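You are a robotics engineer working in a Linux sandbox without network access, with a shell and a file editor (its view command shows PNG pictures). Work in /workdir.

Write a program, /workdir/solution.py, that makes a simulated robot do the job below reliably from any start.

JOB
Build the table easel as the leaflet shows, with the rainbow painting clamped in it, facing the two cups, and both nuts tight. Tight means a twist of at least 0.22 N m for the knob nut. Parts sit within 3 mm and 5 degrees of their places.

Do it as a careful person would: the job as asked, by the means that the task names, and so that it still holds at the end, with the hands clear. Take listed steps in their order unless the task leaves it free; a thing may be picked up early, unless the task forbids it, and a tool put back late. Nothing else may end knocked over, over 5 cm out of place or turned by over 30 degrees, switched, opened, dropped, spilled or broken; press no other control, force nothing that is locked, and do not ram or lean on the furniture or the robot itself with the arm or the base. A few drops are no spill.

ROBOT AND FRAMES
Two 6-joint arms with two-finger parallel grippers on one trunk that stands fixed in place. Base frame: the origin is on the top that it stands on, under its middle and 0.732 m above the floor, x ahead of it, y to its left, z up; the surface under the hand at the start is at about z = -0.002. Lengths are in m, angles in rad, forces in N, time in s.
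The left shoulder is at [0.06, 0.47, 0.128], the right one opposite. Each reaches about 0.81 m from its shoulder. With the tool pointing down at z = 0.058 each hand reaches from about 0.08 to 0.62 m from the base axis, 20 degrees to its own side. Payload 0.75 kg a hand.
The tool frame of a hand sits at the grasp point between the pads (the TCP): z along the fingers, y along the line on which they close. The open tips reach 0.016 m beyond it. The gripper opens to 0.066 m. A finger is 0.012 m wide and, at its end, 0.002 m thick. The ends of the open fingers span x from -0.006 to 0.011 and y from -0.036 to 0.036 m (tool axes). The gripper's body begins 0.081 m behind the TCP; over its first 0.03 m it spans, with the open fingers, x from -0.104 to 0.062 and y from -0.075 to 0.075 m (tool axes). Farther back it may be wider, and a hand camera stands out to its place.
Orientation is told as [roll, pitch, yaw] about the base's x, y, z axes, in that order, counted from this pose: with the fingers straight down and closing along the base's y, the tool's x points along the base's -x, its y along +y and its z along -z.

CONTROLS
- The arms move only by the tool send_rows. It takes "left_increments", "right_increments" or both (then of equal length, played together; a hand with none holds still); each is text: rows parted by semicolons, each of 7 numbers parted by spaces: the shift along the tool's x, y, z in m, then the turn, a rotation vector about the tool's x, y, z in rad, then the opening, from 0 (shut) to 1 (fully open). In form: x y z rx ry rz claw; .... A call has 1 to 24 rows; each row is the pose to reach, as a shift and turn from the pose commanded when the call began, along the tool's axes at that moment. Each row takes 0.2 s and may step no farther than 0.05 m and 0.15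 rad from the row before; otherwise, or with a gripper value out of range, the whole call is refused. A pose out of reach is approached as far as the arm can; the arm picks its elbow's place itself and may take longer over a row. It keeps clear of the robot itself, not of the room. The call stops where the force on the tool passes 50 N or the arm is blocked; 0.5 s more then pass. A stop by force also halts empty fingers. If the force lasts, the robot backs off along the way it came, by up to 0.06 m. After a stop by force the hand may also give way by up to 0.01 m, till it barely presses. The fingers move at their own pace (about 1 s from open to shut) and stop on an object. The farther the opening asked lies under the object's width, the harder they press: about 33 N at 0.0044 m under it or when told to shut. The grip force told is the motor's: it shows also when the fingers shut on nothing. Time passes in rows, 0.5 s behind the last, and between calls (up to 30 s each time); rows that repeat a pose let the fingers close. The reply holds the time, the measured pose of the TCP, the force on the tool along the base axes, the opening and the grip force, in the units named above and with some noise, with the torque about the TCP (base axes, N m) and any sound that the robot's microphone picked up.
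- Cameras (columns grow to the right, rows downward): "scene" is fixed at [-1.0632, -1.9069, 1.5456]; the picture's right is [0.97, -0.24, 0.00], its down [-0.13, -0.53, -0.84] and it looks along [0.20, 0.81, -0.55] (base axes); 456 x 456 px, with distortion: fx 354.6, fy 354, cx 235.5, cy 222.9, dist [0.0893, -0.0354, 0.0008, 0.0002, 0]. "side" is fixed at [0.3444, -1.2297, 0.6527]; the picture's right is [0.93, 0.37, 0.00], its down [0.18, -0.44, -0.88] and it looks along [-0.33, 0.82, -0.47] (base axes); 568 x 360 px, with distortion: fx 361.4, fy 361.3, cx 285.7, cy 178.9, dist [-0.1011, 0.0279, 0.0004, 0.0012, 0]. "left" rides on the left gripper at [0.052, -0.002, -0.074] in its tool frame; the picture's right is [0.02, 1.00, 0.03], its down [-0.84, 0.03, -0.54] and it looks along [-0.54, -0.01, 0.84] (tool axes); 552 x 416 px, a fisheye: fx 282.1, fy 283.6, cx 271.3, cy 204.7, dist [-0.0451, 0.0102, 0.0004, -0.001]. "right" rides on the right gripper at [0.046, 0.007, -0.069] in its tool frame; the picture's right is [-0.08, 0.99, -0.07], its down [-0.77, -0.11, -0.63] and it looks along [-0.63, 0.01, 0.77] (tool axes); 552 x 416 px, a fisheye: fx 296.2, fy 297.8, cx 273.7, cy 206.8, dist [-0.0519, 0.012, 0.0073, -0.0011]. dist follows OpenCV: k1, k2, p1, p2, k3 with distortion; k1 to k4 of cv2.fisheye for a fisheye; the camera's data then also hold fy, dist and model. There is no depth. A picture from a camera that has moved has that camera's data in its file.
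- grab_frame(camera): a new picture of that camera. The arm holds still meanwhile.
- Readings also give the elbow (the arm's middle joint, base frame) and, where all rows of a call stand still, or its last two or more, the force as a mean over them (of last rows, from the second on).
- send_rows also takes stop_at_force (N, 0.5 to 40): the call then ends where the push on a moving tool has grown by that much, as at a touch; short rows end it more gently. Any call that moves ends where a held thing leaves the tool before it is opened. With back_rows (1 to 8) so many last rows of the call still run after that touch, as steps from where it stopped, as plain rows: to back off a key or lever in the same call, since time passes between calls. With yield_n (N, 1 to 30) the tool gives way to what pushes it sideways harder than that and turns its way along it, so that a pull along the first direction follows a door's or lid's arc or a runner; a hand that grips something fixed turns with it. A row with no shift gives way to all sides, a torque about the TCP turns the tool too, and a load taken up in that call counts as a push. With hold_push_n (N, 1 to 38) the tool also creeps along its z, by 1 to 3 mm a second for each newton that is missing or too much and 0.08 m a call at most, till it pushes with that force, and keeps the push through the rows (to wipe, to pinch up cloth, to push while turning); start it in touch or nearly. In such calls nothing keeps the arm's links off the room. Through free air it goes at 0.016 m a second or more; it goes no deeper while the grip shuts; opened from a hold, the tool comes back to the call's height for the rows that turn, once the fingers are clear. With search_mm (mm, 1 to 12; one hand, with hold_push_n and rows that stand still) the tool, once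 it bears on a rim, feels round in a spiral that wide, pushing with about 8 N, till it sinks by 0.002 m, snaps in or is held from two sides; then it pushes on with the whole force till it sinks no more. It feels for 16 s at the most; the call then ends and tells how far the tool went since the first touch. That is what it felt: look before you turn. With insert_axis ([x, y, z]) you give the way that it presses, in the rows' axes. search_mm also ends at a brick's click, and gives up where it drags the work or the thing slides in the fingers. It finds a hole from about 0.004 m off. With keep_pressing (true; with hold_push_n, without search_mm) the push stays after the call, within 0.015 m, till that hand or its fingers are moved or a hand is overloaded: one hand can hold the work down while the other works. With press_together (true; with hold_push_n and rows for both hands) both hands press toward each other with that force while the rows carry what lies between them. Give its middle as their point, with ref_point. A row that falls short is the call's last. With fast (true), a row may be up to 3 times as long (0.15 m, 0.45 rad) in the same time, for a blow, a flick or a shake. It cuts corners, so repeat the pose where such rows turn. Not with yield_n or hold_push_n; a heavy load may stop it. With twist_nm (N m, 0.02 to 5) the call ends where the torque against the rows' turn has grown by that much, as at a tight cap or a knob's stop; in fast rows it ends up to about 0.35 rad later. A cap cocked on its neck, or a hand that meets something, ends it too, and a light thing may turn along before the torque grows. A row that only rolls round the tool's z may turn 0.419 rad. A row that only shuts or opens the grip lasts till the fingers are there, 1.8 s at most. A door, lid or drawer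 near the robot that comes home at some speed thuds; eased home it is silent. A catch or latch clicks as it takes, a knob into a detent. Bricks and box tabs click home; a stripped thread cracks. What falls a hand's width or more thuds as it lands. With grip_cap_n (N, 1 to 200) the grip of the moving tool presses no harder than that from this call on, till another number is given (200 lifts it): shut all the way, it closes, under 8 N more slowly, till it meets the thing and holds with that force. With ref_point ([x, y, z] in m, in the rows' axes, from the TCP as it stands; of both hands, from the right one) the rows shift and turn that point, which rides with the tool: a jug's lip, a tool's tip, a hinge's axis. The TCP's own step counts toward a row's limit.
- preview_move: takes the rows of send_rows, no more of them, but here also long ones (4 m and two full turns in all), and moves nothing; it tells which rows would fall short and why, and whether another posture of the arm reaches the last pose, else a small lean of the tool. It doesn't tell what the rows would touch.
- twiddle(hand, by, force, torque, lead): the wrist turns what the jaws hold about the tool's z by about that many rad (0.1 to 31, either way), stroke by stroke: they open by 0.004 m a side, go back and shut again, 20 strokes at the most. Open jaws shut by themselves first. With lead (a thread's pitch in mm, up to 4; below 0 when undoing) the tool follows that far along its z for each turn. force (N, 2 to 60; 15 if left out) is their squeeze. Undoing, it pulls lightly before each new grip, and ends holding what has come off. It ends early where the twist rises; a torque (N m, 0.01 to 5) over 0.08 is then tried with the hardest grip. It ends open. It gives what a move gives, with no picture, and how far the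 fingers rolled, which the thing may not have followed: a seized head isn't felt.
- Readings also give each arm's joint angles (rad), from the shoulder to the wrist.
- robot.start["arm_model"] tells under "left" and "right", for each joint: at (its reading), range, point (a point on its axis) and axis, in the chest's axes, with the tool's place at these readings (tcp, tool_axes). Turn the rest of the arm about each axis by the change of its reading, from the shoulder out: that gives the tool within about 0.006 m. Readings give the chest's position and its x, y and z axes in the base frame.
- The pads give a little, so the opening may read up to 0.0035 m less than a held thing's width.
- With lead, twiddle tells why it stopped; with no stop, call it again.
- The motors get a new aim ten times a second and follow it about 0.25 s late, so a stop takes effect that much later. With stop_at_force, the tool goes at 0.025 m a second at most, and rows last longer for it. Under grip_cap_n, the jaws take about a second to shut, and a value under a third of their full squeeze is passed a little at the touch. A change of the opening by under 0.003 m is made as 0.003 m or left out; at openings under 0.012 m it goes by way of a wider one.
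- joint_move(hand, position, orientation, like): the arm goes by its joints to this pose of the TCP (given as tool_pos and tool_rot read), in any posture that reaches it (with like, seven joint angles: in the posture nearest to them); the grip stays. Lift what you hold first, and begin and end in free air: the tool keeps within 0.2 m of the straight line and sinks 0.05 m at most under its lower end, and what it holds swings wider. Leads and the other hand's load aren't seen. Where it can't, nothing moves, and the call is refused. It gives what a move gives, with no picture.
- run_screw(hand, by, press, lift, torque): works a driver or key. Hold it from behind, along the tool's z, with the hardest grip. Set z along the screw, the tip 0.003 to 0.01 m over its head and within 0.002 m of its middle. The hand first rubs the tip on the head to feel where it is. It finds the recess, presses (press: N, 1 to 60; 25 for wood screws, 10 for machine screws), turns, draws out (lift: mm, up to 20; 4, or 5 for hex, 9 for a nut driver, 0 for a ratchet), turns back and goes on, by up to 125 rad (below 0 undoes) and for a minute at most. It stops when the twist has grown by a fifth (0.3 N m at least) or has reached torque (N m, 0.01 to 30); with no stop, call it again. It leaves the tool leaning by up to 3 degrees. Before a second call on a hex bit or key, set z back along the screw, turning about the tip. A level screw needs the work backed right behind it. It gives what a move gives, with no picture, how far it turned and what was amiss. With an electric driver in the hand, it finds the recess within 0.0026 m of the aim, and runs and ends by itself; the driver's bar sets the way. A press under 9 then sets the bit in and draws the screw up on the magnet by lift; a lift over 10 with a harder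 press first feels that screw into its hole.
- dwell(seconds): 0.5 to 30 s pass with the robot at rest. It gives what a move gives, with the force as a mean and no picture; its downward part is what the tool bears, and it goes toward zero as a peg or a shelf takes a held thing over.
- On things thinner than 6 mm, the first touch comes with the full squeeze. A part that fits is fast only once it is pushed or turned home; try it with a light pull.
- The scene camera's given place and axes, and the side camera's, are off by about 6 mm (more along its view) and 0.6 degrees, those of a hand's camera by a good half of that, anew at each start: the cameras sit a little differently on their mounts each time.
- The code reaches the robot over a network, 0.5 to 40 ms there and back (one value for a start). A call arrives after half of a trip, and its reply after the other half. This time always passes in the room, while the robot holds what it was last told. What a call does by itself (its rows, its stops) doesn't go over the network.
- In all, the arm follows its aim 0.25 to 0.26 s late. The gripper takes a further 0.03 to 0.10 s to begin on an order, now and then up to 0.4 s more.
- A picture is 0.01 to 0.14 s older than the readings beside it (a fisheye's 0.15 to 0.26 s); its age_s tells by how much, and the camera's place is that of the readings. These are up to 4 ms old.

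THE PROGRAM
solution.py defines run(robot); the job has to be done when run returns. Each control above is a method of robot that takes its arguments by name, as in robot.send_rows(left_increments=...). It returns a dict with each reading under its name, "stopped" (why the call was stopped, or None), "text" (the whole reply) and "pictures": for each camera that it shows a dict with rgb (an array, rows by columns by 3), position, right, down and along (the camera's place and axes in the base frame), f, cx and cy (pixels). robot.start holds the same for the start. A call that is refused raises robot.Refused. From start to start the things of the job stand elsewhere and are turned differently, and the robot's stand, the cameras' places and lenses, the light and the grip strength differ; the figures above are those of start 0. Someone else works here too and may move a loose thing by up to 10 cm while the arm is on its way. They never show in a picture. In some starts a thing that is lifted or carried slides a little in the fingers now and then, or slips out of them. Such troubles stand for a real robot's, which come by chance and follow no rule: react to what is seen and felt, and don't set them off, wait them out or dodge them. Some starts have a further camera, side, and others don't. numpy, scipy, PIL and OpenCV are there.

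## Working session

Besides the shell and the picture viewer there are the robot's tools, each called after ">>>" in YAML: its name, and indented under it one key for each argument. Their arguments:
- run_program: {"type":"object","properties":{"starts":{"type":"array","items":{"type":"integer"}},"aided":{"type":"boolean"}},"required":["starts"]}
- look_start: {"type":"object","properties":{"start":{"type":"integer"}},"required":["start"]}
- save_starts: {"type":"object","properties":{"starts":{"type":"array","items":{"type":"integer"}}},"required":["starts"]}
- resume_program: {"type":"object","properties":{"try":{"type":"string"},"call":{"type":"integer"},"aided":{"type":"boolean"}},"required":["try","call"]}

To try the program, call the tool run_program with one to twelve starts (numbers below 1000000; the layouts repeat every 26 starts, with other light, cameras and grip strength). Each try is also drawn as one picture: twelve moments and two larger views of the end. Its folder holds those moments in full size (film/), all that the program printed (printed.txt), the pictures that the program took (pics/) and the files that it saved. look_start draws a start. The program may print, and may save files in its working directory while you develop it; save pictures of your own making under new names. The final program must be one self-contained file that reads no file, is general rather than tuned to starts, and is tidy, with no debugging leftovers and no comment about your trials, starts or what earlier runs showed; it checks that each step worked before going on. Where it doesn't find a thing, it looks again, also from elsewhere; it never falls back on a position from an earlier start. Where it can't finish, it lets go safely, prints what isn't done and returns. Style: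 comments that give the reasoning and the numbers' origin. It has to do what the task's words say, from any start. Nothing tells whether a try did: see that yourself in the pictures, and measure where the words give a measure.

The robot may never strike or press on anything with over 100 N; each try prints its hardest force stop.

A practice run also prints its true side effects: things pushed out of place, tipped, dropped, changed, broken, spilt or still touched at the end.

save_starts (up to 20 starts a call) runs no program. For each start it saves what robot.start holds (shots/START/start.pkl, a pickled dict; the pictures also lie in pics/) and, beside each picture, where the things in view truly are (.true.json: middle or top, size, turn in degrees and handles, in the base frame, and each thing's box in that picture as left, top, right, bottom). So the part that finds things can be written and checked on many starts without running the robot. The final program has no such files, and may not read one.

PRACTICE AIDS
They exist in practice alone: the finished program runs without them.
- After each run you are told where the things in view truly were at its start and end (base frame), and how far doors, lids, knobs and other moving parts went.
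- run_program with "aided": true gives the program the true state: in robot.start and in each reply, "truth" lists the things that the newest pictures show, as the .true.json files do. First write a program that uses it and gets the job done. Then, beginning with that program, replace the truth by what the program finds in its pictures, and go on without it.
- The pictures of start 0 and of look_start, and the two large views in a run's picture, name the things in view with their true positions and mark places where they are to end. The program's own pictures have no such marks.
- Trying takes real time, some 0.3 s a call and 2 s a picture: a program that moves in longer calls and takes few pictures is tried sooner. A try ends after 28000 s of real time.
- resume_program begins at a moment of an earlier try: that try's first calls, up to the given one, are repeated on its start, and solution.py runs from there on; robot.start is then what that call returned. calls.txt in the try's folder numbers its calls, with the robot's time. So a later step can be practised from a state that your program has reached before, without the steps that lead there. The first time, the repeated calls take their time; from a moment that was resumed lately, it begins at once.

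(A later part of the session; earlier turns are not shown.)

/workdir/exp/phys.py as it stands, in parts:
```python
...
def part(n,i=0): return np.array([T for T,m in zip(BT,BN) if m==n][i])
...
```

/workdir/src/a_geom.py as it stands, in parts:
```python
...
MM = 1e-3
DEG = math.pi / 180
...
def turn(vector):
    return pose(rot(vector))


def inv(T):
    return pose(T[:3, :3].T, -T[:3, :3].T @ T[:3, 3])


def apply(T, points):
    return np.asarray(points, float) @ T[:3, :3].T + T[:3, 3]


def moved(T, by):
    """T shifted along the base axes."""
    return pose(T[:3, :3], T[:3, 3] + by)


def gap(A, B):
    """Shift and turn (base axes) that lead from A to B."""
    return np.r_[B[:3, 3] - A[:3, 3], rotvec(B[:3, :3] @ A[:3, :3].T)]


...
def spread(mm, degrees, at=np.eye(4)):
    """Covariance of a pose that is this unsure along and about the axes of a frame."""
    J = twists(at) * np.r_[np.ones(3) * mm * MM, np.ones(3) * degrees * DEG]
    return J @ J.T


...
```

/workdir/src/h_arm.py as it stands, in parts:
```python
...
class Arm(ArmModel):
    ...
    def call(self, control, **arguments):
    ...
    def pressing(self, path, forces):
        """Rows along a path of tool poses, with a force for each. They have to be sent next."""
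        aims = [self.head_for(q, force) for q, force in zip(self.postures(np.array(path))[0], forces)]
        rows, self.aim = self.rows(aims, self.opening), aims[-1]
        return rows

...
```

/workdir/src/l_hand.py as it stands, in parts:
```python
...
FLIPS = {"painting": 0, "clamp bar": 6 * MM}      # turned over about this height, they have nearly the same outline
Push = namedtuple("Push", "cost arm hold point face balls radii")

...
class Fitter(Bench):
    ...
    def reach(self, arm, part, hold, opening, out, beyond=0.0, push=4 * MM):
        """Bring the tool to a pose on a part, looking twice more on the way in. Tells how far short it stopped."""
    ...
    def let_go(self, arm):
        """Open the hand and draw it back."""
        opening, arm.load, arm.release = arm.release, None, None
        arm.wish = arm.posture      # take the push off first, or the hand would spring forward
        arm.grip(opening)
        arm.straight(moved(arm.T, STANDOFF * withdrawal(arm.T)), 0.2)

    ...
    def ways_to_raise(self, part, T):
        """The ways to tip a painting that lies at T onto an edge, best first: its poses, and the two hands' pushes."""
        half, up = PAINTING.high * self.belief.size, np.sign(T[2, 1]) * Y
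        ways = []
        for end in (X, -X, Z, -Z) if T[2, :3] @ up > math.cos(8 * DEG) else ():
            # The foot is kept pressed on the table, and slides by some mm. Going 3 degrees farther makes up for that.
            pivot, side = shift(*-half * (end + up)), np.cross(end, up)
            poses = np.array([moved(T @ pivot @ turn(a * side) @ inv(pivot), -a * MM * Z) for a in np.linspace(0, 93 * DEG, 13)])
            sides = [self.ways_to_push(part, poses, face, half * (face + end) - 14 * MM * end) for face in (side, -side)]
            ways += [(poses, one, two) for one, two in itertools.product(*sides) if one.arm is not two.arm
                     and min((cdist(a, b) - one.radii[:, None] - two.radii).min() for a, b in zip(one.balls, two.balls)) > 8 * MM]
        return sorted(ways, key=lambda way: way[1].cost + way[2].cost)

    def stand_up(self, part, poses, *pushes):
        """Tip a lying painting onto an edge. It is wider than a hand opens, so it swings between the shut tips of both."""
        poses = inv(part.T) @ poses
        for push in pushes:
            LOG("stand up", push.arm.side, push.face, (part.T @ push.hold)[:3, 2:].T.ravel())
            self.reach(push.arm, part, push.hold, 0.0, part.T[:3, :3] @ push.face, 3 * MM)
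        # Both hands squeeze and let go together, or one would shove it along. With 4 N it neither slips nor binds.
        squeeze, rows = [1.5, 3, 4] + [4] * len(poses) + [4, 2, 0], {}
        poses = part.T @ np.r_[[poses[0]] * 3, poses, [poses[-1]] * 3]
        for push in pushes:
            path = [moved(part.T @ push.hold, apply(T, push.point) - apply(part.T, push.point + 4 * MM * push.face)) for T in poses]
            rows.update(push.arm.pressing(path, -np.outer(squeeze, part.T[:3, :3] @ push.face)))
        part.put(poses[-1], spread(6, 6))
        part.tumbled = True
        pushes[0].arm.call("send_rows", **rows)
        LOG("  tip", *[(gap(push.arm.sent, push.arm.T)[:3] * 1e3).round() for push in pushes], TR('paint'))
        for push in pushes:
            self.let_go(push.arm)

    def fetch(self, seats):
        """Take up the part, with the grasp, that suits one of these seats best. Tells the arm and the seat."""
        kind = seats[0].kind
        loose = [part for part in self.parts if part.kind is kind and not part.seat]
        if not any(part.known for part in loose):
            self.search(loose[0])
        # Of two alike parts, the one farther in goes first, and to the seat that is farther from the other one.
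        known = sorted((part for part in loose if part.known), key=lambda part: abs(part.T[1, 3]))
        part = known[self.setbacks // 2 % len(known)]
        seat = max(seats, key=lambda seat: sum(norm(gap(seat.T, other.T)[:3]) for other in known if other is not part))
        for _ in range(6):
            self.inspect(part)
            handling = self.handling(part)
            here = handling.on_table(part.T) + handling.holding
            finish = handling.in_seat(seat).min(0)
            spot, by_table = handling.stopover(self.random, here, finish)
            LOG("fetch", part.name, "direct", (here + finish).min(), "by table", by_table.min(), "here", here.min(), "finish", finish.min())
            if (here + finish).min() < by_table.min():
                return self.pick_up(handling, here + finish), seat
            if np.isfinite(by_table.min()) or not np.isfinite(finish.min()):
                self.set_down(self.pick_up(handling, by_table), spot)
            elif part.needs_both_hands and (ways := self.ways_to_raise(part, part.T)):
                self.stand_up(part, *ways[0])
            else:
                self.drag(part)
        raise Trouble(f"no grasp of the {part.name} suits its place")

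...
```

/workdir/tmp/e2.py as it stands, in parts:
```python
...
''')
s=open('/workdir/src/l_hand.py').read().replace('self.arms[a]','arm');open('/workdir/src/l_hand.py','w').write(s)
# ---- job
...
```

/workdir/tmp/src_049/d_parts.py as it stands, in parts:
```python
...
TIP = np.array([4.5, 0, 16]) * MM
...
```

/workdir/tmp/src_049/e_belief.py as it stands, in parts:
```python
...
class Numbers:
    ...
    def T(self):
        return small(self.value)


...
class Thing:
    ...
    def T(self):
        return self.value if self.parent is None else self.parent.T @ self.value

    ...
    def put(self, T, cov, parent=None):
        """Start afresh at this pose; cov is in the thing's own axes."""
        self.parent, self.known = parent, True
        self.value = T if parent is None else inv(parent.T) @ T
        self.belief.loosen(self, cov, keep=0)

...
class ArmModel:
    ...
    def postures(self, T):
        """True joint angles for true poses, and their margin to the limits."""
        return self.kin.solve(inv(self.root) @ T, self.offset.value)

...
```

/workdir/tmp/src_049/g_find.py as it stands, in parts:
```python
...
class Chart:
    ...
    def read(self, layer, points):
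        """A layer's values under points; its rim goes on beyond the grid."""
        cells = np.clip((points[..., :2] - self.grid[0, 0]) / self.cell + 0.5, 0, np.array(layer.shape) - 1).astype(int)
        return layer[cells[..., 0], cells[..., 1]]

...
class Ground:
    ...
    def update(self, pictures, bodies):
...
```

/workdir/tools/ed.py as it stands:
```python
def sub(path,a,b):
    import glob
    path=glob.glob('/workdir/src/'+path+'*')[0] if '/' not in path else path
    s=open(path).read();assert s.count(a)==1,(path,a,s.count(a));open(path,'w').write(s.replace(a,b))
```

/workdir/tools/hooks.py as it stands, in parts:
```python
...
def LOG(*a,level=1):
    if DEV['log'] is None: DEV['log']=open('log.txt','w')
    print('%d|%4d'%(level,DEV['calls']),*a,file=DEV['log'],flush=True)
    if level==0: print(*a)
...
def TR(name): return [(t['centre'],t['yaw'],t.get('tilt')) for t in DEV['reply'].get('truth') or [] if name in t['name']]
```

```bash
cd /workdir; cat > tmp/e.py <<'EOF'
from ed import sub
s=open('src/l_hand.py').read()
a=s.index('    def stand_up');b=s.index('    def fetch')
s=s[:a]+'''    def stand_up(self, part, poses, *pushes):
        """Stand a lying painting on an edge. It is wider than a hand opens, so both lift it between their shut tips.

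        Held near one end, it swings down. As the squeeze fades it comes to hang plumb, and then slides to the table.
        """
        def squeeze(stages, forces):
            rows = {}
            for _, arm, _, point, face, *_ in pushes:
                path = [moved(arm.sent, apply(T, point + 2.5 * MM * face) - apply(arm.sent, TIP)) for T in stages]
                rows.update(arm.pressing(path, -np.outer(forces, part.T[:3, :3] @ face)))
            arm.call("send_rows", **rows)
            LOG("  tip", *[(gap(push.arm.sent, push.arm.T)[:3] * 1e3).round() for push in pushes], TR('paint'))

        poses = inv(part.T) @ poses
        for push in pushes:
            LOG("stand up", push.arm.side, push.face, (part.T @ push.hold)[:3, 2:].T.ravel())
            self.reach(push.arm, part, push.hold, 0.0, part.T[:3, :3] @ push.face, 2 * MM)
        lying, *rising, hanging = part.T @ poses
        part.put(moved(hanging, -HANG * Z), spread(6, 6))
        part.tumbled = True
        squeeze([lying] * 4 + rising + [hanging], [1.5, 3] + [4] * (len(rising) + 3))      # N: some times its weight
        for _ in range(2):
            for arm in self.arms:      # make up for the arms' sag
                arm.trim = arm.trim + arm.postures(moved(arm.T, 0.8 * gap(arm.T, arm.sent)[2] * Z))[0] - arm.posture
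            squeeze([hanging] * 2, [4] * 2)
        squeeze([hanging] * 24, np.linspace(4, -4, 24))
        for arm in self.arms:
            self.let_go(arm)

'''+s[b:]
open('src/l_hand.py','w').write(s)
sub('l_','''            # The foot is kept pressed on the table, and slides by some mm. Going 3 degrees farther makes up for that.
''','')
sub('l_','''            poses = np.array([moved(T @ pivot @ turn(a * side) @ inv(pivot), -a * MM * Z) for a in np.linspace(0, 93 * DEG, 13)])
''','''            poses = np.array([moved(T @ pivot @ turn(t * math.pi / 2 * side) @ inv(pivot), t * HANG * Z) for t in np.linspace(0, 1, 13)])
''')
sub('l_','''Push = namedtuple''','''HANG = 7 * MM      # how far over the table the painting hangs when it is stood up
Push = namedtuple''')
EOF
tools/py tmp/e.py; grep MARK runs/055_start{8,10,20,112,114,124}/log.txt | grep "stand the" | awk '{print $1,$2}' | cut -c6- | tr '\n' ' '; cat exp/one.py; sed -n '/def inspect/,$p' src/k_look.py
```

```text
055_start8/log.txt:1| 294 055_start8/log.txt:1| 462 055_start8/log.txt:1| 757 055_start8/log.txt:1|1002 MARK 055_start8/log.txt:1|1065 MARK 055_start8/log.txt:1|1135 MARK 055_start8/log.txt:1|1190 MARK 055_start8/log.txt:1|1245 MARK 055_start10/log.txt:1| 80 055_start10/log.txt:1| 421 055_start10/log.txt:1| 446 055_start10/log.txt:1| 643 055_start10/log.txt:1| 984 055_start10/log.txt:1|1074 MARK 055_start10/log.txt:1|1168 MARK 055_start10/log.txt:1|1196 MARK 055_start20/log.txt:1| 118 055_start20/log.txt:1| 342 055_start112/log.txt:1| 323 055_start112/log.txt:1| 543 055_start114/log.txt:1| 85 055_start114/log.txt:1| 302 055_start114/log.txt:1| 566 055_start124/log.txt:1| 236 055_start124/log.txt:1| 545 055_start124/log.txt:1| 787 055_start124/log.txt:1|1002 MARK 055_start124/log.txt:1|1247 MARK 055_start124/log.txt:1|1318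 MARK def run(robot):
    job=begin(robot)
    try:
        rest=job.plan[1:];job.plan=job.plan[:1];job.setbacks=0
        job.work();job.plan+=rest;mark('end');print([n for n,_ in job.plan][:1],DEV['calls'])
    except Exception: LOG(traceback.format_exc()[-700:],level=0)
    flush_pic()
    def inspect(self, part):
        """Look at a loose part from close by. If it has fallen, has been moved or was never found, search for it."""
        part.missed, middle = False, part.body.middle
        picture = part.known and not part.tumbled and self.close_up(part)
        if picture:
            # From afar a part's two ends can be mixed up, so other poses get their chance too.
            quality = self.track(picture, part) or 0
            if self.detect(part, [picture], middle[:2] - 0.06, middle[:2] + 0.06, max(0.6, quality + 0.02)) or quality > 0.6:
                return
            LOG("lost", part.name, quality)
        self.search(part)

    def search(self, part):
        """Look round where the part was last, then all over the table."""
        places = [np.array([x, y, 0]) for y in np.linspace(-0.56, 0.56, 6) for x in (0.13, 0.35, 0.57)]
        last = part.body.middle * [1, 1, 0]
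        places = [last] * 3 * part.known + sorted(places, key=lambda place: norm(place - last))
        part.tumbled, pictures = True, []
        for place in places:
            patch = place + 0.1 * np.array([[x, y, 0.2] for x in (-1, 0, 1) for y in (-1, 0, 1)])
            picture = self.view(patch, 0.24, elevation=(50, 88), unlike=[p.eye for p in pictures[-2:]])
            if picture:
                pictures = pictures[-2:] + [picture]
                self.review(picture)
                if self.detect(part, pictures, place[:2] - 0.25, place[:2] + 0.25) and self.identify(part):
                    return self.ground.update(pictures, self.belief.bodies())
        raise Trouble(f"a {part.name} is nowhere to be seen")

    def identify(self, part):
        """From above, a part looks much the same on several of its sides. Views from lower down tell them apart."""
        pictures, middle = [], part.body.middle[:2]
        for elevation in ((50, 85), (20, 45), (20, 45)):
            pictures += filter(None, [self.close_up(part, elevation, unlike=[picture.eye for picture in pictures])])
        part.tumbled = not self.detect(part, pictures, middle - 0.05, middle + 0.05, 0.58, charted=1)
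        LOG("identified", part.name, not part.tumbled, part.body.middle * 1e3, part.T[2, :3], TR(part.name))
        return not part.tumbled
```

```bash
cd /workdir && grep -n "TROUBLE\|MARK" runs/055_start124/log.txt | tail -24 | cut -c1-90; cat tools/lq
```

```text
5229:1|2272 MARK fit the clamp bar real 2936 cpu 539 clock 3508.3 rss 668
5246:1|2277 MARK clamp bar real 2941 cpu 540 clock 3516.0 rss 668
5472:1|2440 MARK fit the head rail real 3052 cpu 556 clock 3655.7 rss 668
5473:1|2440 MARK head rail real 3052 cpu 556 clock 3655.7 rss 668
5567:1|2502 MARK fit the nuts real 3122 cpu 562 clock 3769.4 rss 668
5568:1|2502 MARK nut real 3122 cpu 562 clock 3769.4 rss 668
5646:1|2556 MARK nut real 3188 cpu 568 clock 3871.0 rss 668
5745:1|2805 MARK nut real 3280 cpu 575 clock 3985.4 rss 668
5883:1|2909 MARK nut real 3438 cpu 581 clock 4206.7 rss 668
6053:1|3042 MARK nut real 3653 cpu 588 clock 4393.8 rss 668
6129:1|3104 MARK nut real 3779 cpu 593 clock 4556.2 rss 668
6304:1|3230 MARK fit the cups real 4019 cpu 599 clock 4728.2 rss 668
6305:1|3230 MARK cup real 4019 cpu 599 clock 4728.2 rss 668
6353:1|3256 TROUBLE as it is held now, the cup can't be put in
6358:1|3265 TROUBLE something is in the right hand's way
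6371:1|3271 TROUBLE the right arm was stopped: stopped in row 7 (right hand): the force on
6379:1|3283 MARK fit the cups real 4137 cpu 613 clock 4847.8 rss 668
6398:1|3286 MARK cup real 4141 cpu 614 clock 4852.2 rss 668
6591:1|3425 TROUBLE something is in the right hand's way
6593:1|3430 TROUBLE the right arm was stopped: stopped in row 17 (right hand): the force o
6597:1|3433 TROUBLE the right arm was stopped: stopped in row 14 (right hand): the arm was
6601:1|3436 TROUBLE the right arm was stopped: out of reach
6607:1|3441 TROUBLE the right arm was stopped: out of reach
6608:1|3441 MARK end real 4332 cpu 639 clock 5047.8 rss 668
#!/bin/bash
# lq RUN from to [level] : compact log without pictures/settles
/workdir/tools/lg "$@" | grep -vE "PIC|settle|insert miss|MARK" | sed -E 's/([0-9]\.[0-9]{2})[0-9]+/\1/g; s/  +/ /g' | cut -c1-160
```

```bash
cd /workdir && sed -n '6305,6378p' runs/055_start124/log.txt | grep -v "  fit [a-bd-z]\|fit cl" | sed -E 's/([0-9]\.[0-9]{2})[0-9]+/\1/g; s/  +/ /g' | cut -c1-140; tools/lq 055_start124 3286 3441 | cut -c1-260 | tail -22; cat src/i_space.py
```

```text
1|3230 MARK cup real 4019 cpu 599 clock 4728.2 rss 668
1|3234 PIC 500 right
2|3234 fit cup 0.1 47 0.95 1.3
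2|3234 fit cup 0.1 138 0.62 2.9
2|3234 fit cup 3 139 0.56 3.1
2|3234 cup cand 0.95 [ 352. -453. 15.] 0 0.61
2|3234 cup cand 0.3 [ 392. -426. 15.] 0 0.23
2|3234 cup cand 0.28 [ 355. -486. 15.] 0 0.1
2|3234 cup cand 0.27 [ 332. -426. 15.] 0 0.17
2|3234 cup cand 0.08 [ 292. -436. 15.] 0 0.17
2|3234 cup cand 0.05 [ 392. -511. 15.] 0 -0.02
1|3234 fetch cup direct 0.52 by table 4.14 here 0.20 finish 0.31
1|3234 take right cup [ 0. 0. 22.] [-0.22 -0.13 -0.97] [-0.84 -0.48 0.26]
1|3238 PIC 501 right
2|3238 fit cup 0.1 107 0.93 2.0
1|3239 PIC 502 right
2|3239 fit cup 0.1 110 0.93 1.2
2|3240 glide 7.9 [-0.7 -0.2 -9.1 -2.5 -2.9 5.9] [0.6, -0.2, 2.2]
2|3241 glide 15.9 [ -1.1 -0.2 -16.5 -2.3 5.3 8.6] [0.8, -0.7, 2.0]
2|3242 glide 23.9 [ -2.1 -0.2 -23.5 -0.9 1.4 9.8] [1.2, 0.5, 2.6]
2|3243 glide 30.4 [ -2.9 -1.3 -29.8 0.9 -2.6 0.8] [1.5, 0.4, 2.5]
1|3244 gone [ 0.08 -0.26 -1.16 0.51 1.39 0.83] width 33.7
1|3246 PIC 503 right
2|3246 fit cup 0.7 95 0.93 1.0
1|3250 PIC 504 right
2|3250 fit cup 0.7 82 0.65 3.3
2|3250 fit cup 5 118 0.72 1.7
2|3250 fit cup 8 123 0.67 0.9
1|3250 insert miss 2.5 22.0 doubt 1.18
1|3252 settle 2 0.3 0.5
1|3254 PIC 505 left
2|3254 fit cup 0.7 44 0.29 0.5
2|3254 fit cup 5 45 0.29 0.5
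2|3254 fit cup 8 27 0.67 3.7
1|3254 insert miss 28.4 26.3 doubt 5.52
1|3256 TROUBLE as it is held now, the cup can't be put in
1|3261 PIC 506 right
2|3261 fit cup 0.7 110 0.31 3.8
2|3261 fit cup 5 118 0.58 6.0
2|3261 fit cup 8 55 0.65 3.3
1|3265 TROUBLE something is in the right hand's way
1|3270 PIC 507 right
2|3270 fit cup 0.7 39 0.23 0.7
2|3270 fit cup 5 101 0.57 5.0
2|3270 fit cup 8 100 0.69 3.1
1|3271 SAID send_rows ['stopped in row 7 (right hand): the force on the tool passed its limit at 72 N (the readings are from after the stop)
1|3271 TROUBLE the right arm was stopped: stopped in row 7 (right hand): the force on the tool passed its limit at 72 N (the readings are fr
1|3276 PIC 508 right
2|3276 fit cup 0.7 100 0.79 2.8
2|3276 fit cup 5 99 0.81 1.7
1|3278 settle 2 1.6 0.8
2|3279 glide 4.0 [ 0.1 -0.3 -4.3 0.6 -0.5 0.5] [-0.9, 1.6, 2.8]
2|3280 glide 8.0 [-0.3 0.1 -7.9 0.8 2.3 -1.8] [0.0, 1.1, 1.6]
2|3281 glide 11.1 [ -0.2 -0.1 -11. 0.2 4.1 -0.7] [-0.1, 0.7, 3.4]
3367 take right cup [ 0. 0. 22.] [-0.71 0. -0.71] [-0.71 0. 0.71]
3379 gone [ 0.02 0.75 -1.31 1.39 0.66 2.75] width 33.7
3402 fetch cup direct 0.68 by table 4.25 here 0.22 finish 0.31
3402 take right cup [ 0. 0. 22.] [-0.43 0.25 -0.87] [-0.75 0.43 0.5 ]
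3412 gone [ 0.13 0.25 -0.67 1.71 3.92 -0.47] width 34.0
3425 TROUBLE something is in the right hand's way
3430 SAID send_rows ['the right forearm leant on something, up to 32 N', 'hardest press of base, trunk or arm so far: 35 N', 'stopped in row 17 (right hand): th
3430 TROUBLE the right arm was stopped: stopped in row 17 (right hand): the force on the tool passed its limit at 50 N (the readings are from after the stop); t
3431 SAID send_rows ['hardest press of base, trunk or arm so far: 35 N'] None
3432 SAID joint_move ['hardest press of base, trunk or arm so far: 35 N'] None
3433 SAID send_rows ['the right forearm leant on something, up to 53 N', 'hardest press of base, trunk or arm so far: 48 N', 'stopped in row 14 (right hand): th
3433 TROUBLE the right arm was stopped: stopped in row 14 (right hand): the arm was blocked (forearm on something outside); the commanded pose is now the measur
3434 SAID send_rows ['hardest press of base, trunk or arm so far: 48 N'] None
3435 SAID joint_move ['hardest press of base, trunk or arm so far: 48 N'] None
3436 SAID send_rows ['right hand out of reach, approached as far as the arm can: row 3 (row 3: joint 5 at its end (1 is at the shoulder); short by 0.01 m and 0.
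3436 TROUBLE the right arm was stopped: out of reach
3437 SAID send_rows ['the right forearm leant on something, up to 4 N', 'hardest press of base, trunk or arm so far: 48 N'] None
3438 SAID joint_move ['hardest press of base, trunk or arm so far: 48 N'] None
3439 SAID send_rows ['hardest press of base, trunk or arm so far: 48 N'] None
3440 SAID send_rows ['hardest press of base, trunk or arm so far: 48 N'] None
3441 SAID send_rows ["right hand out of reach, approached as far as the arm can: row 3 (row 3: the arm would meet the robot's body; short by 0.00 m and 0.08 rad
3441 TROUBLE the right arm was stopped: out of reach


# ----------------------------------------------------------------------------
# Keeping clear of things
# ----------------------------------------------------------------------------

# The robot's own fixed parts and the wall behind the table, measured in the pictures (mm).
ARM_PLATE = Shape([box((-115, 105), 105, (0, 3)), rod(0, [(0, 103), (9, 103)], sides=12)], step=1)
ARM_COLUMN = Shape([rod(0, [(0, 80), (165, 70)], sides=12)], step=1)
MAST = Shape([rod(0, [(0, 58), (135, 45)], sides=12), rod((-10, 0, 0), [(135, 35), (900, 35)], sides=12),
              box((-600, -20), 60, (0, 900))], step=1)      # the robot lets no hand pass behind it
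WALL = Shape([box((790, 900), 1000, (0, 900))], step=1)
BOARD_TOP = 20 * MM       # the boards and stands that the parts come on are no higher


class Space:
    """What one arm has to keep clear of, as things stand now."""

    FAR = 0.04       # greater distances aren't worked out

    def __init__(self, arm, ground, but=(), other_arm=True):
        self.arm, self.ground = arm, ground
        self.bodies = arm.belief.bodies(but=[arm.load, *but])
        self.other = arm.other.balls(arm.other.posture, arm.other.width) if other_arm else None
        self.load = np.zeros((0, 3))
        if arm.load and arm.load not in but:
            self.load = apply(arm.load.value, arm.load.shape.sparse * arm.belief.size)

    def clearance(self, postures, width=None, reaching_in=False):
        """The least gap for each posture. Fingers that reach in for a part may come down beside or over its board."""
        centres, radii = self.arm.balls(postures, self.arm.width if width is None else width)
        T = self.arm.root @ self.arm.kin.forward(np.atleast_2d(postures))
        centres = np.concatenate([self.load @ T[:, :3, :3].transpose(0, 2, 1) + T[:, None, :3, 3], centres], 1)
        radii = np.r_[np.zeros(len(self.load)), radii]
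        small = len(self.load) + 2 * len(FINGER_BALLS)
        radii[small:] += 3 * MM       # the hand's body and the links are known less well than the fingers
        gaps = np.hypot(np.maximum(centres[..., 2] - BOARD_TOP, 0), self.ground.chart.read(self.ground.clutter, centres))
        if reaching_in:
            gaps[:, :small] = 1
        gaps = np.minimum(gaps, centres[..., 2])
        for body in self.bodies:
            local = body.local(centres)
            near = np.maximum(body.shape.low - local, local - body.shape.high).max(2) < radii + self.FAR
            if body.shape is ARM_COLUMN:
                near[:, -8:] = False       # the upper arm is joined to it
            if near.any():
                gaps[near] = np.minimum(gaps[near], body.shape.distance(local[near]) * body.size)
        if self.other:
            apart = cdist(centres.reshape(-1, 3), self.other[0][0]) - self.other[1] - 10 * MM
            gaps = np.minimum(gaps, apart.min(1).reshape(gaps.shape))
        gaps = np.minimum((gaps - radii).min(1), self.FAR)
        return gaps if reaching_in else np.minimum(gaps, 20 * MM + self.arm.kin.elbow_room(T) / 4)

    def path(self, start, end, margin, random):
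        """Postures that lead from start to end, or None: two trees of clear moves are grown till they meet."""
        at_ends = self.clearance([start, end]) - 1 * MM

        def toward(a, b):
            """The farthest posture to which the straight way from a to b is clear."""
            postures = np.linspace(a, b, 2 + int(travel(a, b) / 0.008))
            # Near ends that are tight, the margin may build up gradually.
            need = np.minimum(at_ends[0] + 0.1 * travel(start, postures), at_ends[1] + 0.1 * travel(end, postures))
            for k in range(0, len(postures), 30):
                blocked = self.clearance(postures[k:k + 30]) < np.minimum(need[k:k + 30], margin)
                if blocked.any():
                    return postures[int(0.8 * (k + blocked.argmax()))]
            return b

        if toward(start, end) is end:
            return [end]
        # The trees grow toward postures above the straight way, and toward any near its ends.
        n, kin = 400, self.arm.kin
        raised = kin.forward(start + np.clip(random.uniform(-0.5, 1.5, (n, 1)), 0, 1) * (end - start))
        inward = unit((kin.shoulder - raised[:, :3, 3]) * [1, 1, 0])
        raised[:, :3, 3] += random.uniform(0, 0.3, (n, 1)) * Z + random.uniform(0, 0.2, (n, 1)) * inward
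        near = kin.forward(random.choice([start, end], n) + random.normal(size=(n, 6)) * random.uniform(0.03, 0.5, (n, 1)))
        goals, reach = kin.solve(np.stack([raised, near], 1).reshape(-1, 4, 4), self.arm.offset.value)
        trees = [[[start]], [[end]]]      # each branch is the whole way from its root
        for i, goal in enumerate(goals[reach > 0.05]):
            ways = [None, None]
            for side in (i % 2, 1 - i % 2):
                branch = trees[side][travel(np.array([way[-1] for way in trees[side]]), goal).argmin()]
                goal = toward(branch[-1], goal)
                ways[side] = branch + [goal]
                if travel(branch[-1], goal) < 0.015:
                    break
                trees[side].append(ways[side])
            if all(ways) and ways[0][-1] is ways[1][-1]:
                corners, direct = ways[0] + ways[1][-2::-1], [0]
                while direct[-1] < len(corners) - 1:
                    ahead = range(len(corners) - 1, direct[-1] + 1, -1)
                    direct.append(next((k for k in ahead if toward(corners[direct[-1]], corners[k]) is corners[k]), direct[-1] + 1))
                return [corners[k] for k in direct[1:]]
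        return None

    def viewpoints(self, points, distance, random, elevation=(25, 85), unlike=(), side=np.zeros(3)):
        """Postures from which the hand's camera sees these points, best first.

        unlike lists eyes to differ from, and side is a direction to look from.
        """
        arm, target, n = self.arm, points.mean(0), 4000
        up, round_ = random.uniform(*elevation, n) * DEG, random.uniform(-math.pi, math.pi, n)
        back = np.c_[np.cos(up) * np.cos(round_), np.cos(up) * np.sin(round_), np.sin(up)]
        far = distance * random.uniform(1, 1.6, n)
        right = unit(np.cross(back, random.normal(size=(n, 3))))
        camera = np.tile(np.eye(4), (n, 1, 1))
        camera[:, :3] = np.stack([right, np.cross(right, back), -back, target + far[:, None] * back], 2)
        # The fingers fill the picture's middle; the open view lies 17 degrees off it.
        postures, margin = arm.postures(camera @ turn(-17 * DEG * X) @ inv(arm.mount))
        cost = far / distance + 0.5 * travel(arm.posture, postures) - 3 * back @ side
        for eye in unlike:
            cost += (back @ unit(eye - target)) ** 4
        k = np.flatnonzero(margin > 0.08)
        k = k[np.argsort(cost[k])[:500]]
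        k = k[self.clearance(postures[k], OPEN) > 20 * MM][:40] if len(k) else k
        for i in k:
            eye = camera[i, :3, 3]
            rays, depth = unit(points - eye), np.linalg.norm(points - eye, axis=1)
            seen = cast(self.bodies, eye, rays)[0] > depth - 4 * MM
            if self.other:
                to = self.other[0][0] - eye
                along = np.clip(rays @ to.T, 0, depth[:, None])
                seen &= (np.linalg.norm(to - along[..., None] * rays[:, None], axis=2) > self.other[1] + 2 * MM).all(1)
            cost[i] -= 4 * seen.mean()
        return postures[k[np.argsort(cost[k])]]


def travel(a, b):
    """Roughly how far the hand's parts go between two postures: each joint's turn times its lever in m."""
    return np.linalg.norm((b - a) * [0.5, 0.5, 0.4, 0.2, 0.25, 0.13], axis=-1)
```

```bash
cd /workdir && awk -F'|' '{split($2,a," "); if (a[1]>=3412 && a[1]<=3426) print}' runs/055_start124/log.txt | grep -v "  fit [a-bd-z]\|fit cl\|glide" | sed -E 's/([0-9]\.[0-9]{2})[0-9]+/\1/g; s/  +/ /g' | cut -c1-140; grep "^1|34\(36\|41\) SAID" runs/055_start124/log.txt | cut -c1-420; sed -n 1,60p src/k_look.py; sed -n '/def review/,/def inspect/p' src/k_look.py; grep -n "def may_have_moved" -A14 src/*.py | cut -d- -f3-
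```

```text
1|3412 gone [ 0.13 0.25 -0.67 1.71 3.92 -0.47] width 34.0
1|3414 PIC 527 right
2|3414 fit cup 0.7 92 0.91 0.7
1|3418 PIC 528 right
2|3418 fit cup 0.7 92 0.74 1.1
2|3418 fit cup 5 93 0.69 0.4
2|3418 fit cup 8 92 0.68 0.8
1|3418 insert miss 1.1 28.2 doubt 2.6
1|3419 settle 1 1.2 0.9
1|3422 PIC 529 left
2|3422 fit cup 0.1 12 0.84 0.3
2|3422 fit cup 0.7 52 0.28 0.8
2|3422 fit cup 5 22 0.71 3.7
2|3422 fit cup 8 27 0.73 2.4
1|3422 insert miss 1.1 20.0 doubt 3.15
1|3425 TROUBLE something is in the right hand's way
1|3436 SAID send_rows ['right hand out of reach, approached as far as the arm can: row 3 (row 3: joint 5 at its end (1 is at the shoulder); short by 0.019 m and 0.087 rad)', 'hardest press of base, trunk or arm so far: 48 N'] None
1|3441 SAID send_rows ["right hand out of reach, approached as far as the arm can: row 3 (row 3: the arm would meet the robot's body; short by 0.004 m and 0.087 rad)", 'hardest press of base, trunk or arm so far: 48 N'] None


# ----------------------------------------------------------------------------
# Moving about and looking
# ----------------------------------------------------------------------------

PAIRS = ("upright", "nut", "cup", "peg")
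AT_REST = ((0.1, 0.05), (3, 3))       # mm and degrees by which a part may have moved: hardly, or by a nudge
PARKED = -20       # degrees: turned outward, an arm is out of the other's way
# Inward turn, reach, height, tilt and roll of the first pictures: a near ring and a far one. The hands
# stay as high as they start, and roll so that the fingers don't hide the same things each time.
SURVEY = ([(inward, 0.2, 0.28, -20, roll) for inward, roll in ((-35, 0), (10, 20), (50, -20), (92, 0))]
          + [(inward, 0.33, 0.29, -3, roll) for inward, roll in ((80, 20), (55, -20), (28, 20), (0, -20), (-28, 0))])


class Bench:
    """The robot at its table, and all that it knows of what lies there."""

    def __init__(self, robot):
        self.belief, self.ground, self.random = Belief(), Ground(), np.random.default_rng(0)
        self.arms = [Arm(robot, self.belief, side) for side in ("left", "right")]
        self.arms[1].other, self.arms[0].other = self.arms
        self.parts = [Part(self.belief, kind) for kind in KINDS.values() for _ in range(1 + (kind.name in PAIRS))]
        self.base = self.parts[0]
        self.belief.fixed = [Body(shape, shift(*arm.kin.shoulder[:2])) for arm in self.arms for shape in (ARM_PLATE, ARM_COLUMN)]
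        self.belief.fixed += [Body(MAST, np.eye(4)), Body(WALL, np.eye(4))]

    def try_to_go(self, arm, posture):
        arm.regain_aim()
        for margin in (20 * MM, 12 * MM, 5 * MM):
            path = Space(arm, self.ground).path(arm.posture, posture, margin, self.random)
            if path:
                arm.trim = np.zeros(6)
                arm.follow(path, 0.7 if arm.load else 1)
                return True
        return False

    def go(self, arm, posture):
        if not self.try_to_go(arm, posture):
            raise Trouble(f"the {arm.side} arm finds no clear way")

    def park(self, arm):
        if travel(arm.posture, arm.above(PARKED)) > 0.1:
            self.go(arm, arm.above(PARKED))

    def view(self, points, distance, arms=None, **wishes):
        """A picture of these points, taken by the nearer free hand that can get at them; None if neither can."""
        free = arms or [arm for arm in self.arms if not arm.load]
        for farther, arm in itertools.product((1, 1.3, 1.7, 2.3), sorted(free, key=lambda a: norm(points.mean(0) - a.kin.shoulder))):
            space = Space(arm, self.ground, other_arm=bool(arm.other.load))
            for posture in space.viewpoints(points, farther * distance, self.random, **wishes)[:1]:
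                if not arm.other.load:
                    self.park(arm.other)
                if self.try_to_go(arm, posture):
                    if arm.opening < OPEN:
                        arm.grip(OPEN)
                    return arm.picture()
        LOG("no view")
        return None

    def review(self, picture, but=()):
        """Fit the parts nearby: they tell where the camera is. A loose one that is missing is sought round its place."""
        for part in self.parts:
            if part.known and not part.tumbled and part not in (*but, picture.arm.other.load) and prominence(picture, part.body) > 0.5:
                quality = self.track(picture, part, AT_REST[:1 if part.seat else 2])
                if quality is not None and quality < 0.35 and part.parent is None and prominence(picture, part.body) > 2:
                    middle = part.body.middle[:2]
                    part.missed = not self.detect(part, [picture], middle - 0.13, middle + 0.13, 0.66)
                    LOG("missing", part.name, round(quality, 2), part.missed, (part.body.middle[:2] - middle) * 1e3)

    def unsettle(self):
        """After the easel has been touched, its parts may be anywhere within their play."""
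        self.base.may_have_moved(1, 0.7)
        for part in self.parts:
            if part.seat and part.parent is part.seat:
                part.seat.expect(max(part.seat.offset()[0], 0) if part.seat.thread or not part.seat.checked else 0)

    def detect(self, part, pictures, low=BENCH[0], high=BENCH[1], least=0.56, charted=None):
        chart = Chart(pictures[:charted], np.maximum(low, BENCH[0]), np.minimum(high, BENCH[1]))
        rests = part.kind.rests + part.kind.odd if part.tumbled else part.rests
        candidates = [c for rest in rests for c in chart.candidates(rest, self.belief.size, 3 + 6 // len(rests))]
        return choose(part, sorted(candidates, key=lambda c: -c[0]), pictures, least=least)

    def survey(self):
        """Find everything, and learn the arms' errors from seeing the same parts in many postures."""
        for arm in self.arms:
            self.park(arm)
        pictures = []
        for arm in self.arms:
            for place in SURVEY:
                self.go(arm, arm.above(*place))
                pictures.append(arm.picture())
            learn_camera(arm, pictures[-len(SURVEY):])
        # Till the errors are known the pictures disagree by centimetres, so the base is sought in each alone.
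        rest, unlearnt = self.base.kind.rests[0], self.belief.cov.copy()
        candidates = [c for picture in pictures for c in Chart([picture], *BENCH, 6 * MM).candidates(rest, 1, 2)]
        if not choose(self.base, sorted(candidates, key=lambda c: -c[0])[:8], pictures, mm=30):
            raise Trouble("the base is nowhere to be seen")
        # That first step was too large for a linear filter: keep where it led, but learn the certainty anew.
        self.belief.cov = unlearnt
        rest.put(self.base, self.base.T, 30, 8)
        examine(self.base, pictures, 10)
        self.belief.fixed += find_leaflets(pictures)
        for part in self.parts[1:]:
            self.detect(part, pictures)
        self.ground.update(pictures, self.belief.bodies())
        for arm in self.arms:
            eyes = []
            for _ in range(4):
                picture = self.view(self.base.body.world(BASE.sparse), 0.22, [arm], unlike=eyes)
                if picture:
                    self.review(picture)
                    eyes.append(picture.eye)

    def close_up(self, part, elevation=(45, 85), **wishes):
        picture = self.view(part.body.world(part.shape.sparse), 0.1 + part.shape.radius, elevation=elevation, **wishes)
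        if picture:
            self.review(picture, but=[part])
        return picture

    def inspect(self, part):
src/e_belief.py:119:    def may_have_moved(self, mm, degrees):
        """A loose thing slides on the table, a held one between the pads; a fitted one may shift any way."""
        if self.parent is None:
            doubt = spread((mm, mm, 0), (0, 0, degrees), self.level())
        elif isinstance(self.parent, ArmModel):
            doubt = spread((mm, 0, mm), (degrees / 6, degrees, degrees / 10), inv(self.value) @ shift(*PAD))
        else:
            doubt = spread(mm / 2, degrees / 2, self.level())
        self.belief.loosen(self, doubt)


class ArmModel:
    """Where an arm truly is, given what its motors read."""

    def __init__(self, belief, start, side):
```

```bash
cd /workdir && n=$(grep PIC runs/055_start124/log.txt | tail -1 | awk '{print $(NF-1)}'); tools/py tools/mo.py 055_start124:503:cup:0.05 055_start124:504 055_start124:505 055_start124:$n 2>&1 | tail -3; cat tools/mo.py
```

```text
    p,job,tr=pic(run,int(n));p.locate();r=int(r)
                                          ~~~^^^
ValueError: invalid literal for int() with base 10: '0.05'
"""mo.py RUN:pic[:part[:radius]] ... : overlays from several runs, cropped about a part if one is named"""
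from off import *
def crop(run,n,name=None,r=80,size=450):
    p,job,tr=pic(run,int(n));p.locate();r=int(r)
    if not name: return overlay(p,job.belief,1.1,mask=False)
    part=max([q for q in job.parts if q.name.startswith(name)],key=lambda q:prominence(p,q.body)+.01/norm(q.body.middle-p.eye))
    f=size/(2*r);p.sight;p.rgb=255*(p.rgb/255)**.75;im=cv2.resize(p.rgb.astype(np.uint8),None,fx=f,fy=f,interpolation=cv2.INTER_CUBIC)
    for t in job.belief.things:
        if t.known:
            for u in Outline(p,t.body,job.belief.bodies(but=[t])).pixels: cv2.circle(im,tuple(int(round((a*f+(f-1)/2)*16)) for a in u),14,(0,255,0),-1,cv2.LINE_AA,4)
    return cv2.getRectSubPix(im,(size,size),tuple(map(float,p.project(part.body.middle)*f)))
if __name__=='__main__':
    a=[x.split(':') for x in sys.argv[1:]];sheet([crop(*x) for x in a],min(4 if len(a[0])>2 else 3,len(a)),labels=[x[0][-2:]+':'+x[1] for x in a])
```

```bash
cd /workdir && tools/py tools/mo.py 055_start124:504:cup:110 055_start124:505:cup:110 055_start124:528:cup:110 055_start124:529:cup:110 2>&1 | tail -3; sed -n '/^class Fit/,/^def /p' src/f_vision.py | head -120
```

```text
class Fit:
    """The pose and size of a thing that explain a picture best, given how unsure both are.

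    quality is the share of its outline that was found, from 0 to 1; count is the number of edge points.
    """

    def __init__(self, picture, thing):
        picture.arm.assume(picture.q)
        self.picture, self.thing, belief = picture.locate(), thing, thing.belief
        arm, self.start, self.others = picture.arm, thing.body, belief.bodies(but=[thing])
        camera = arm.jacobian(picture.q) + belief.row((arm.bracket, twists(picture.pose)))
        self.A = np.vstack([twists(inv(thing.T)) @ (thing.jacobian() - camera), belief.row((thing.growth, [[1.0]]))])
        # Errors of the shapes and the lens are common to all points of a fit and don't average out.
        self.floor = np.pad(spread(0.12, 0.1, shift(*thing.shape.middle)), (0, 1)) + np.diag([0] * 6 + [0.002 ** 2])
        self.root = np.linalg.cholesky(self.A @ belief.cov @ self.A.T + self.floor)
        self.quality, self.x = 0.0, np.zeros(7)       # x: the change of pose, in standard deviations
        outline = Outline(picture, self.start, self.others)
        self.count = len(outline.points)
        if self.count >= 12:
            doubt = np.percentile(np.linalg.norm(outline.J @ self.root, axis=1), 85)
            if doubt > 1.2:
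                self.sweep(outline, doubt)
            self.refine()

    def body(self):
        step = self.root @ self.x
        return Body(self.start.shape, self.start.T @ small(step), self.start.size + step[6])

    def sweep(self, outline, doubt):
        """Random search: keep the best poses, scatter ever more closely about them."""
        random = np.random.default_rng(0)
        k = np.searchsorted(np.cumsum(outline.worth(self.root)), (np.arange(100) + 0.5) / 100)
        view = inv(self.picture.pose) @ self.start.T
        J = outline.J[k] @ self.root
        n = int(np.clip(150 * doubt, 300, 3000))
        guesses = random.normal(size=(n, 7)) * 1.4 * np.linspace(0, 1, n)[:, None] ** 0.4
        for blur in np.geomspace(np.clip(doubt / 2.5, 1.5, 8), 1.2, 3 if doubt < 4 else 6):
            steps = guesses @ self.root.T
            R = (view[:3, :3] @ rots(steps[:, 3:6])).transpose(0, 2, 1)
            points = outline.points[k] @ R * (self.start.size + steps[:, 6, None, None]) + apply(view, steps[:, None, :3])
            pixels = self.picture.lens(points)
            tangents = (self.picture.lens(points + 1e-4 * outline.along[k] @ R) - pixels) * outline.side[k, None]
            ways = np.round(np.arctan2(tangents[..., 0], -tangents[..., 1]) * 6 / math.pi).astype(int) % 12
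            rows, columns = self.picture.cell(pixels)
            far = np.zeros(ways.shape)
            for stuff in set(outline.stuff[k]):
                some = outline.stuff[k] == stuff
                far[:, some] = self.picture.edge_distance(stuff)[ways[:, some], rows[:, some], columns[:, some]] / 4
            found = np.where(self.picture.sight[rows, columns] > 0, 1 / (1 + (far / blur) ** 2), 0.3)
            best = guesses[np.argsort(0.004 * (guesses ** 2).sum(1) - found.mean(1))[:20]]
            scatter = np.linalg.cholesky(np.linalg.inv(4 * np.eye(7) + J.T @ J / (len(k) * (0.45 * blur) ** 2)))
            guesses = np.vstack([best, np.repeat(best, 20, 0) + random.normal(size=(400, 7)) @ scatter.T])
        self.x = best[0]

    def refine(self):
        for reach in (4, 3, 2.5, 1.5):
            if reach in (4, 2.5):
                outline = Outline(self.picture, self.body(), self.others)
            outline.place(self.body())
            self.count = len(outline.points)
            if self.count < 12:
                return
            offset, seen = outline.search(reach)
            J = outline.J @ self.root
            target = offset + J @ self.x
            for _ in range(4):
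                # Edges scatter by about 0.4 pixels, but neighbours err alike: count each as 0.8.
                weight = seen * np.where(outline.faint, 0.3, 1) / (1 + (3 * (target - J @ self.x) / reach) ** 2) / 0.8 ** 2
                self.x = np.linalg.solve(J.T * weight @ J + np.eye(7), J.T * weight @ target)
        self.information, self.pull = outline.J.T * weight @ outline.J, outline.J.T * weight @ target
        found = ramp(seen, 0.1, 0.35) * ramp(abs(target - J @ self.x), 1.5, 0.7)
        worth = outline.worth(np.diag([0.01] * 3 + [0.1] * 3 + [0])) * np.where(outline.faint, 0.3 + 0.7 * found, 1)
        self.quality, self.outline = float(found @ worth / worth.sum()), outline

    def colour_match(self):
        """The share of the thing's visible faces that look like their material."""
        picture, body = self.picture, self.body()
        points = body.world(np.random.default_rng(0).uniform(body.shape.low, body.shape.high, (400, 3)))
        pixels, rays = picture.project(points), unit(points - picture.eye)
        depth, stuff, normal, sunk, which = cast([body] + self.others, picture.eye, rays)
        shown = (which == 0) & ~sunk & (depth < picture.sight[picture.cell(pixels)]) & ((normal * rays).sum(1) < -GRAZING)
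        weight = shown * np.maximum(normal[:, 2], 0.25)      # side faces may lie in deep shade
        alike = sum(picture.likeness(s)[picture.cell(pixels)] @ (weight * (stuff == s)) for s in set(stuff[shown]))
        return (alike + 0.5) / (weight.sum() + 0.5)

    def accept(self):
        damp = np.linalg.inv(np.eye(7) + self.information @ self.floor)
        self.thing.belief.learn(self.A, damp @ self.information, damp @ self.pull)


def learn_camera(arm, pictures):
```

View /workdir/tmp/a.png

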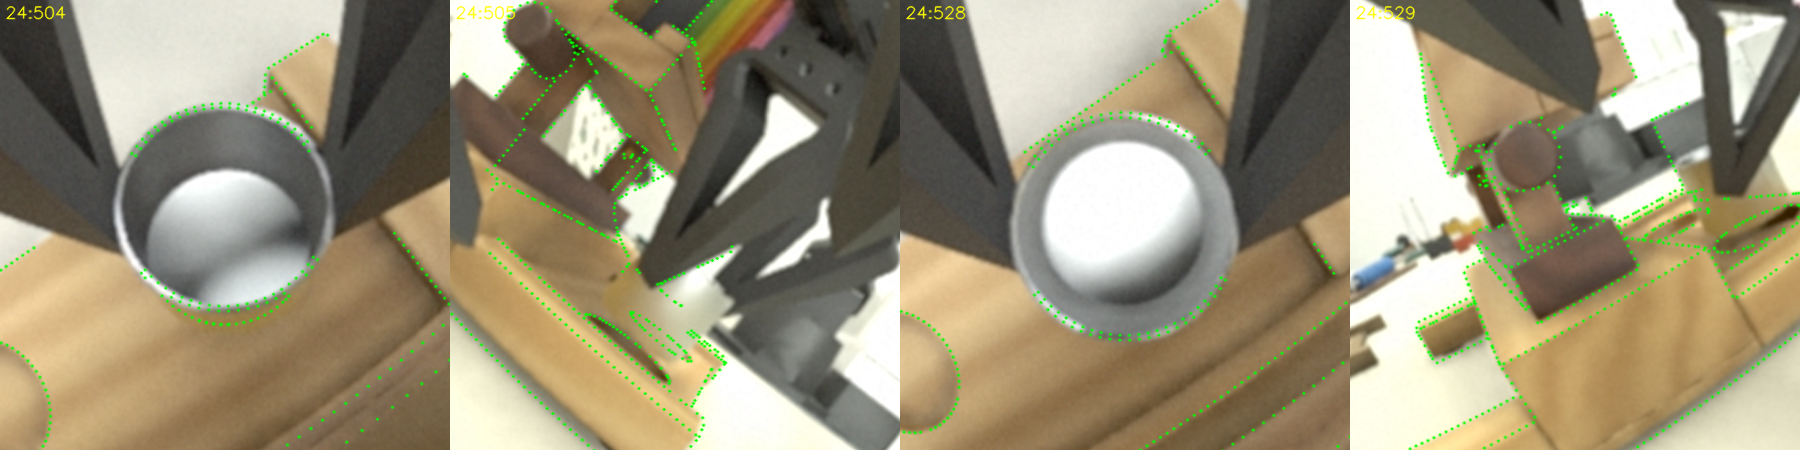

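```bash
cd /workdir; grep -h "out of reach," runs/055_start{10,124}/log.txt | sed 's/approached as far as the arm can//' | cut -c1-200 | head -4; tools/lq 055_start10 905 1170 | grep -v "fetch\|stand up" | cut -c1-140 | tail -28
```

```text
1|1168 SAID send_rows ["left hand out of reach, : row 9 (row 9: the arm would meet the robot's body; short by 0.004 m and 0.105 rad)"] None
1|1196 SAID send_rows ["left hand out of reach, : row 2 (row 2: the arm would meet the robot's body; short by 0.004 m and 0.0 rad)"] None
1|1225 SAID send_rows ["left hand out of reach, : row 2 (row 2: the arm would meet the robot's body; short by 0.006 m and 0.0 rad)"] None
1|1318 SAID send_rows ["left hand out of reach, : row 7 (row 7: the arm would meet the robot's body; short by 0.003 m and 0.0 rad)"] None
 997 missing peg 0.17 False [-38.03 -2.74]
1074 TROUBLE no hand has a way to handle the painting
1076 missing upright 0.01 True [0. 0.]
1076 missing nut 0.07 True [0. 0.]
1076 missing peg 0.18 True [0. 0.]
1078 missing upright 0.0 True [0. 0.]
1078 missing peg 0.15 False [-45.42 3.57]
1081 missing upright 0.08 True [0. 0.]
1081 missing upright 0.01 False [-94.49 43.89]
1081 missing nut 0.26 True [0. 0.]
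1083 missing nut 0.05 False [-55.44 -6.75]
1083 identified painting True [244.77 159.6 6.68] [-0. 1. -0.] [([0.24, 0.16, 0.00], -79.0, 90)]
1085 missing upright 0.03 False [-50.83 21.84]
1139 tip [ 0. -1. -8.] [-3. 3. 1.] [([0.17, 0.15, 0.02], -81.0, 119)]
1148 missing upright 0 True [0. 0.]
1148 missing upright 0 True [0. 0.]
1148 missing nut 0.02 True [0. 0.]
1148 missing peg 0.01 True [0. 0.]
1148 missing peg 0.0 True [0. 0.]
1150 missing upright 0.0 True [0. 0.]
1150 missing upright 0 False [-48.14 -41.62]
1150 missing nut 0 False [-55. -18.7]
1150 missing peg 0.02 True [0. 0.]
1153 missing upright 0.02 False [-69.3 -6.12]
1155 missing peg 0.25 True [0. 0.]
1155 identified painting True [182.11 152.18 6.58] [-0. 1. 0.] [([0.18, 0.15, 0.00], -81.0, 90)]
1168 SAID send_rows ["left hand out of reach, approached as far as the arm can: row 9 (row 9: the arm would meet the robot's body; short by 
1168 TROUBLE the left arm was stopped: out of reach
```

```bash
cd /workdir && tools/lq 055_start20 590 763 | grep "take\|gone" | cut -c1-100 | head -12; grep "TROUBLE" runs/055_start114/log.txt | awk '{printf "%s ", $1 $2}'; echo;  tools/lq 055_start114 700 1400 | grep "take.*peg\|gone" | cut -c1-100 | tail -20
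```

```text
 623 take left upright [ 0. 0. 135.] [-0.97 0. -0.26] [ 0.26 -0. -0.97]
 634 gone [ 2.74 -0.81 5.89 0.3 -13.31 0.26] width 26.3
 650 take left upright [ 0. 0. 115.] [-0.97 0. -0.26] [ 0.26 -0. -0.97]
 661 gone [ 2.67 -0.39 5.61 -1.09 -12.23 -3.81] width 26.3
 676 take left upright [ 0. 0. 115.] [-0.97 0. -0.26] [ 0.26 -0. -0.97]
 686 gone [ 1.88 0.27 4.99 -3.61 -8.44 3.91] width 26.3
 701 take left upright [ 0. 0. 135.] [-1. 0. 0.] [ 0. -0. 1.]
 712 gone [ 2.05 0.06 4.45 -1.42 -10.18 -0.59] width 26.3
 727 take left upright [ 0. 0. 115.] [-0.97 0. -0.26] [ 0.26 -0. -0.97]
 737 gone [ 2.96 -0.85 5.71 -2.61 -11.82 2.38] width 26.3
 753 take left upright [ 0. 0. 100.] [-0.97 0. -0.26] [ 0.26 -0. -0.97]
 763 gone [ 2.97 -0.64 5.9 -5.6 -11.17 0.18] width 26.3
1|302 1|566 1|964 1|994 1|1085TROUBLE 1|1113TROUBLE 1|1140TROUBLE 1|1185TROUBLE 1|1228TROUBLE 1|1761TROUBLE 1|2235TROUBLE 1|2271TROUBLE 
 934 gone [-0.34 0.48 -2.05 1.08 1.85 -3.47] width 13.9
 947 take right peg [ 6.26 0. -13. ] [-0.87 0. 0.5 ] [-0.5 0. -0.87]
 964 gone [-0.72 2.21 3.96 11.56 -2.49 5.94] width 27.3
 979 take right peg [ 6.26 0. -13. ] [-0.87 0. 0.5 ] [-0.5 0. -0.87]
 994 gone [ 0.18 2.44 4.33 11.75 -3.34 -0.44] width 27.1
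1005 take right peg [ 6.26 0. -13. ] [-0.87 0. 0.5 ] [0.5 0. 0.87]
1021 gone [-0.48 2.11 0.49 8.51 6.51 0.87] width 13.7
1075 take left peg [ 5.51 0. -13. ] [-0.97 0. 0.26] [0.26 0. 0.97]
1085 gone [ 1.4 -1.12 3.49 -1.68 -4.24 5.55] width 26.9
1103 take left peg [ 5.51 0. -13. ] [-0.97 0. 0.26] [0.26 0. 0.97]
1113 gone [-0.15 -0.91 3.75 -3.36 -3.7 -1.86] width 26.7
1128 take left peg [ 5.51 0. -13. ] [-0.97 0. 0.26] [0.26 0. 0.97]
1140 gone [-0.51 -0.9 3.45 -6.99 1.75 -5.55] width 26.7
1175 take left peg [ 5.51 0. -13. ] [-0.97 0. 0.26] [0.26 0. 0.97]
1185 gone [-0.7 -0.49 3.63 -3.51 0.7 -5.53] width 26.7
1214 take left peg [ 4.2 0. -13. ] [-1. 0. -0.] [-0. 0. 1.]
1225 gone [ 0.47 -3.45 3.44 -14.79 -1.06 -3.25] width 13.7
1301 take left peg [ 6.26 0. -13. ] [-0.87 0. 0.5 ] [-0.5 0. -0.87]
1315 gone [-1.91 -0.01 -1.87 2.96 0.01 -5.08] width 13.4
1369 gone [ 0.02 -1.25 -1.72 -2.11 -1.78 -2.88] width 22.9
```

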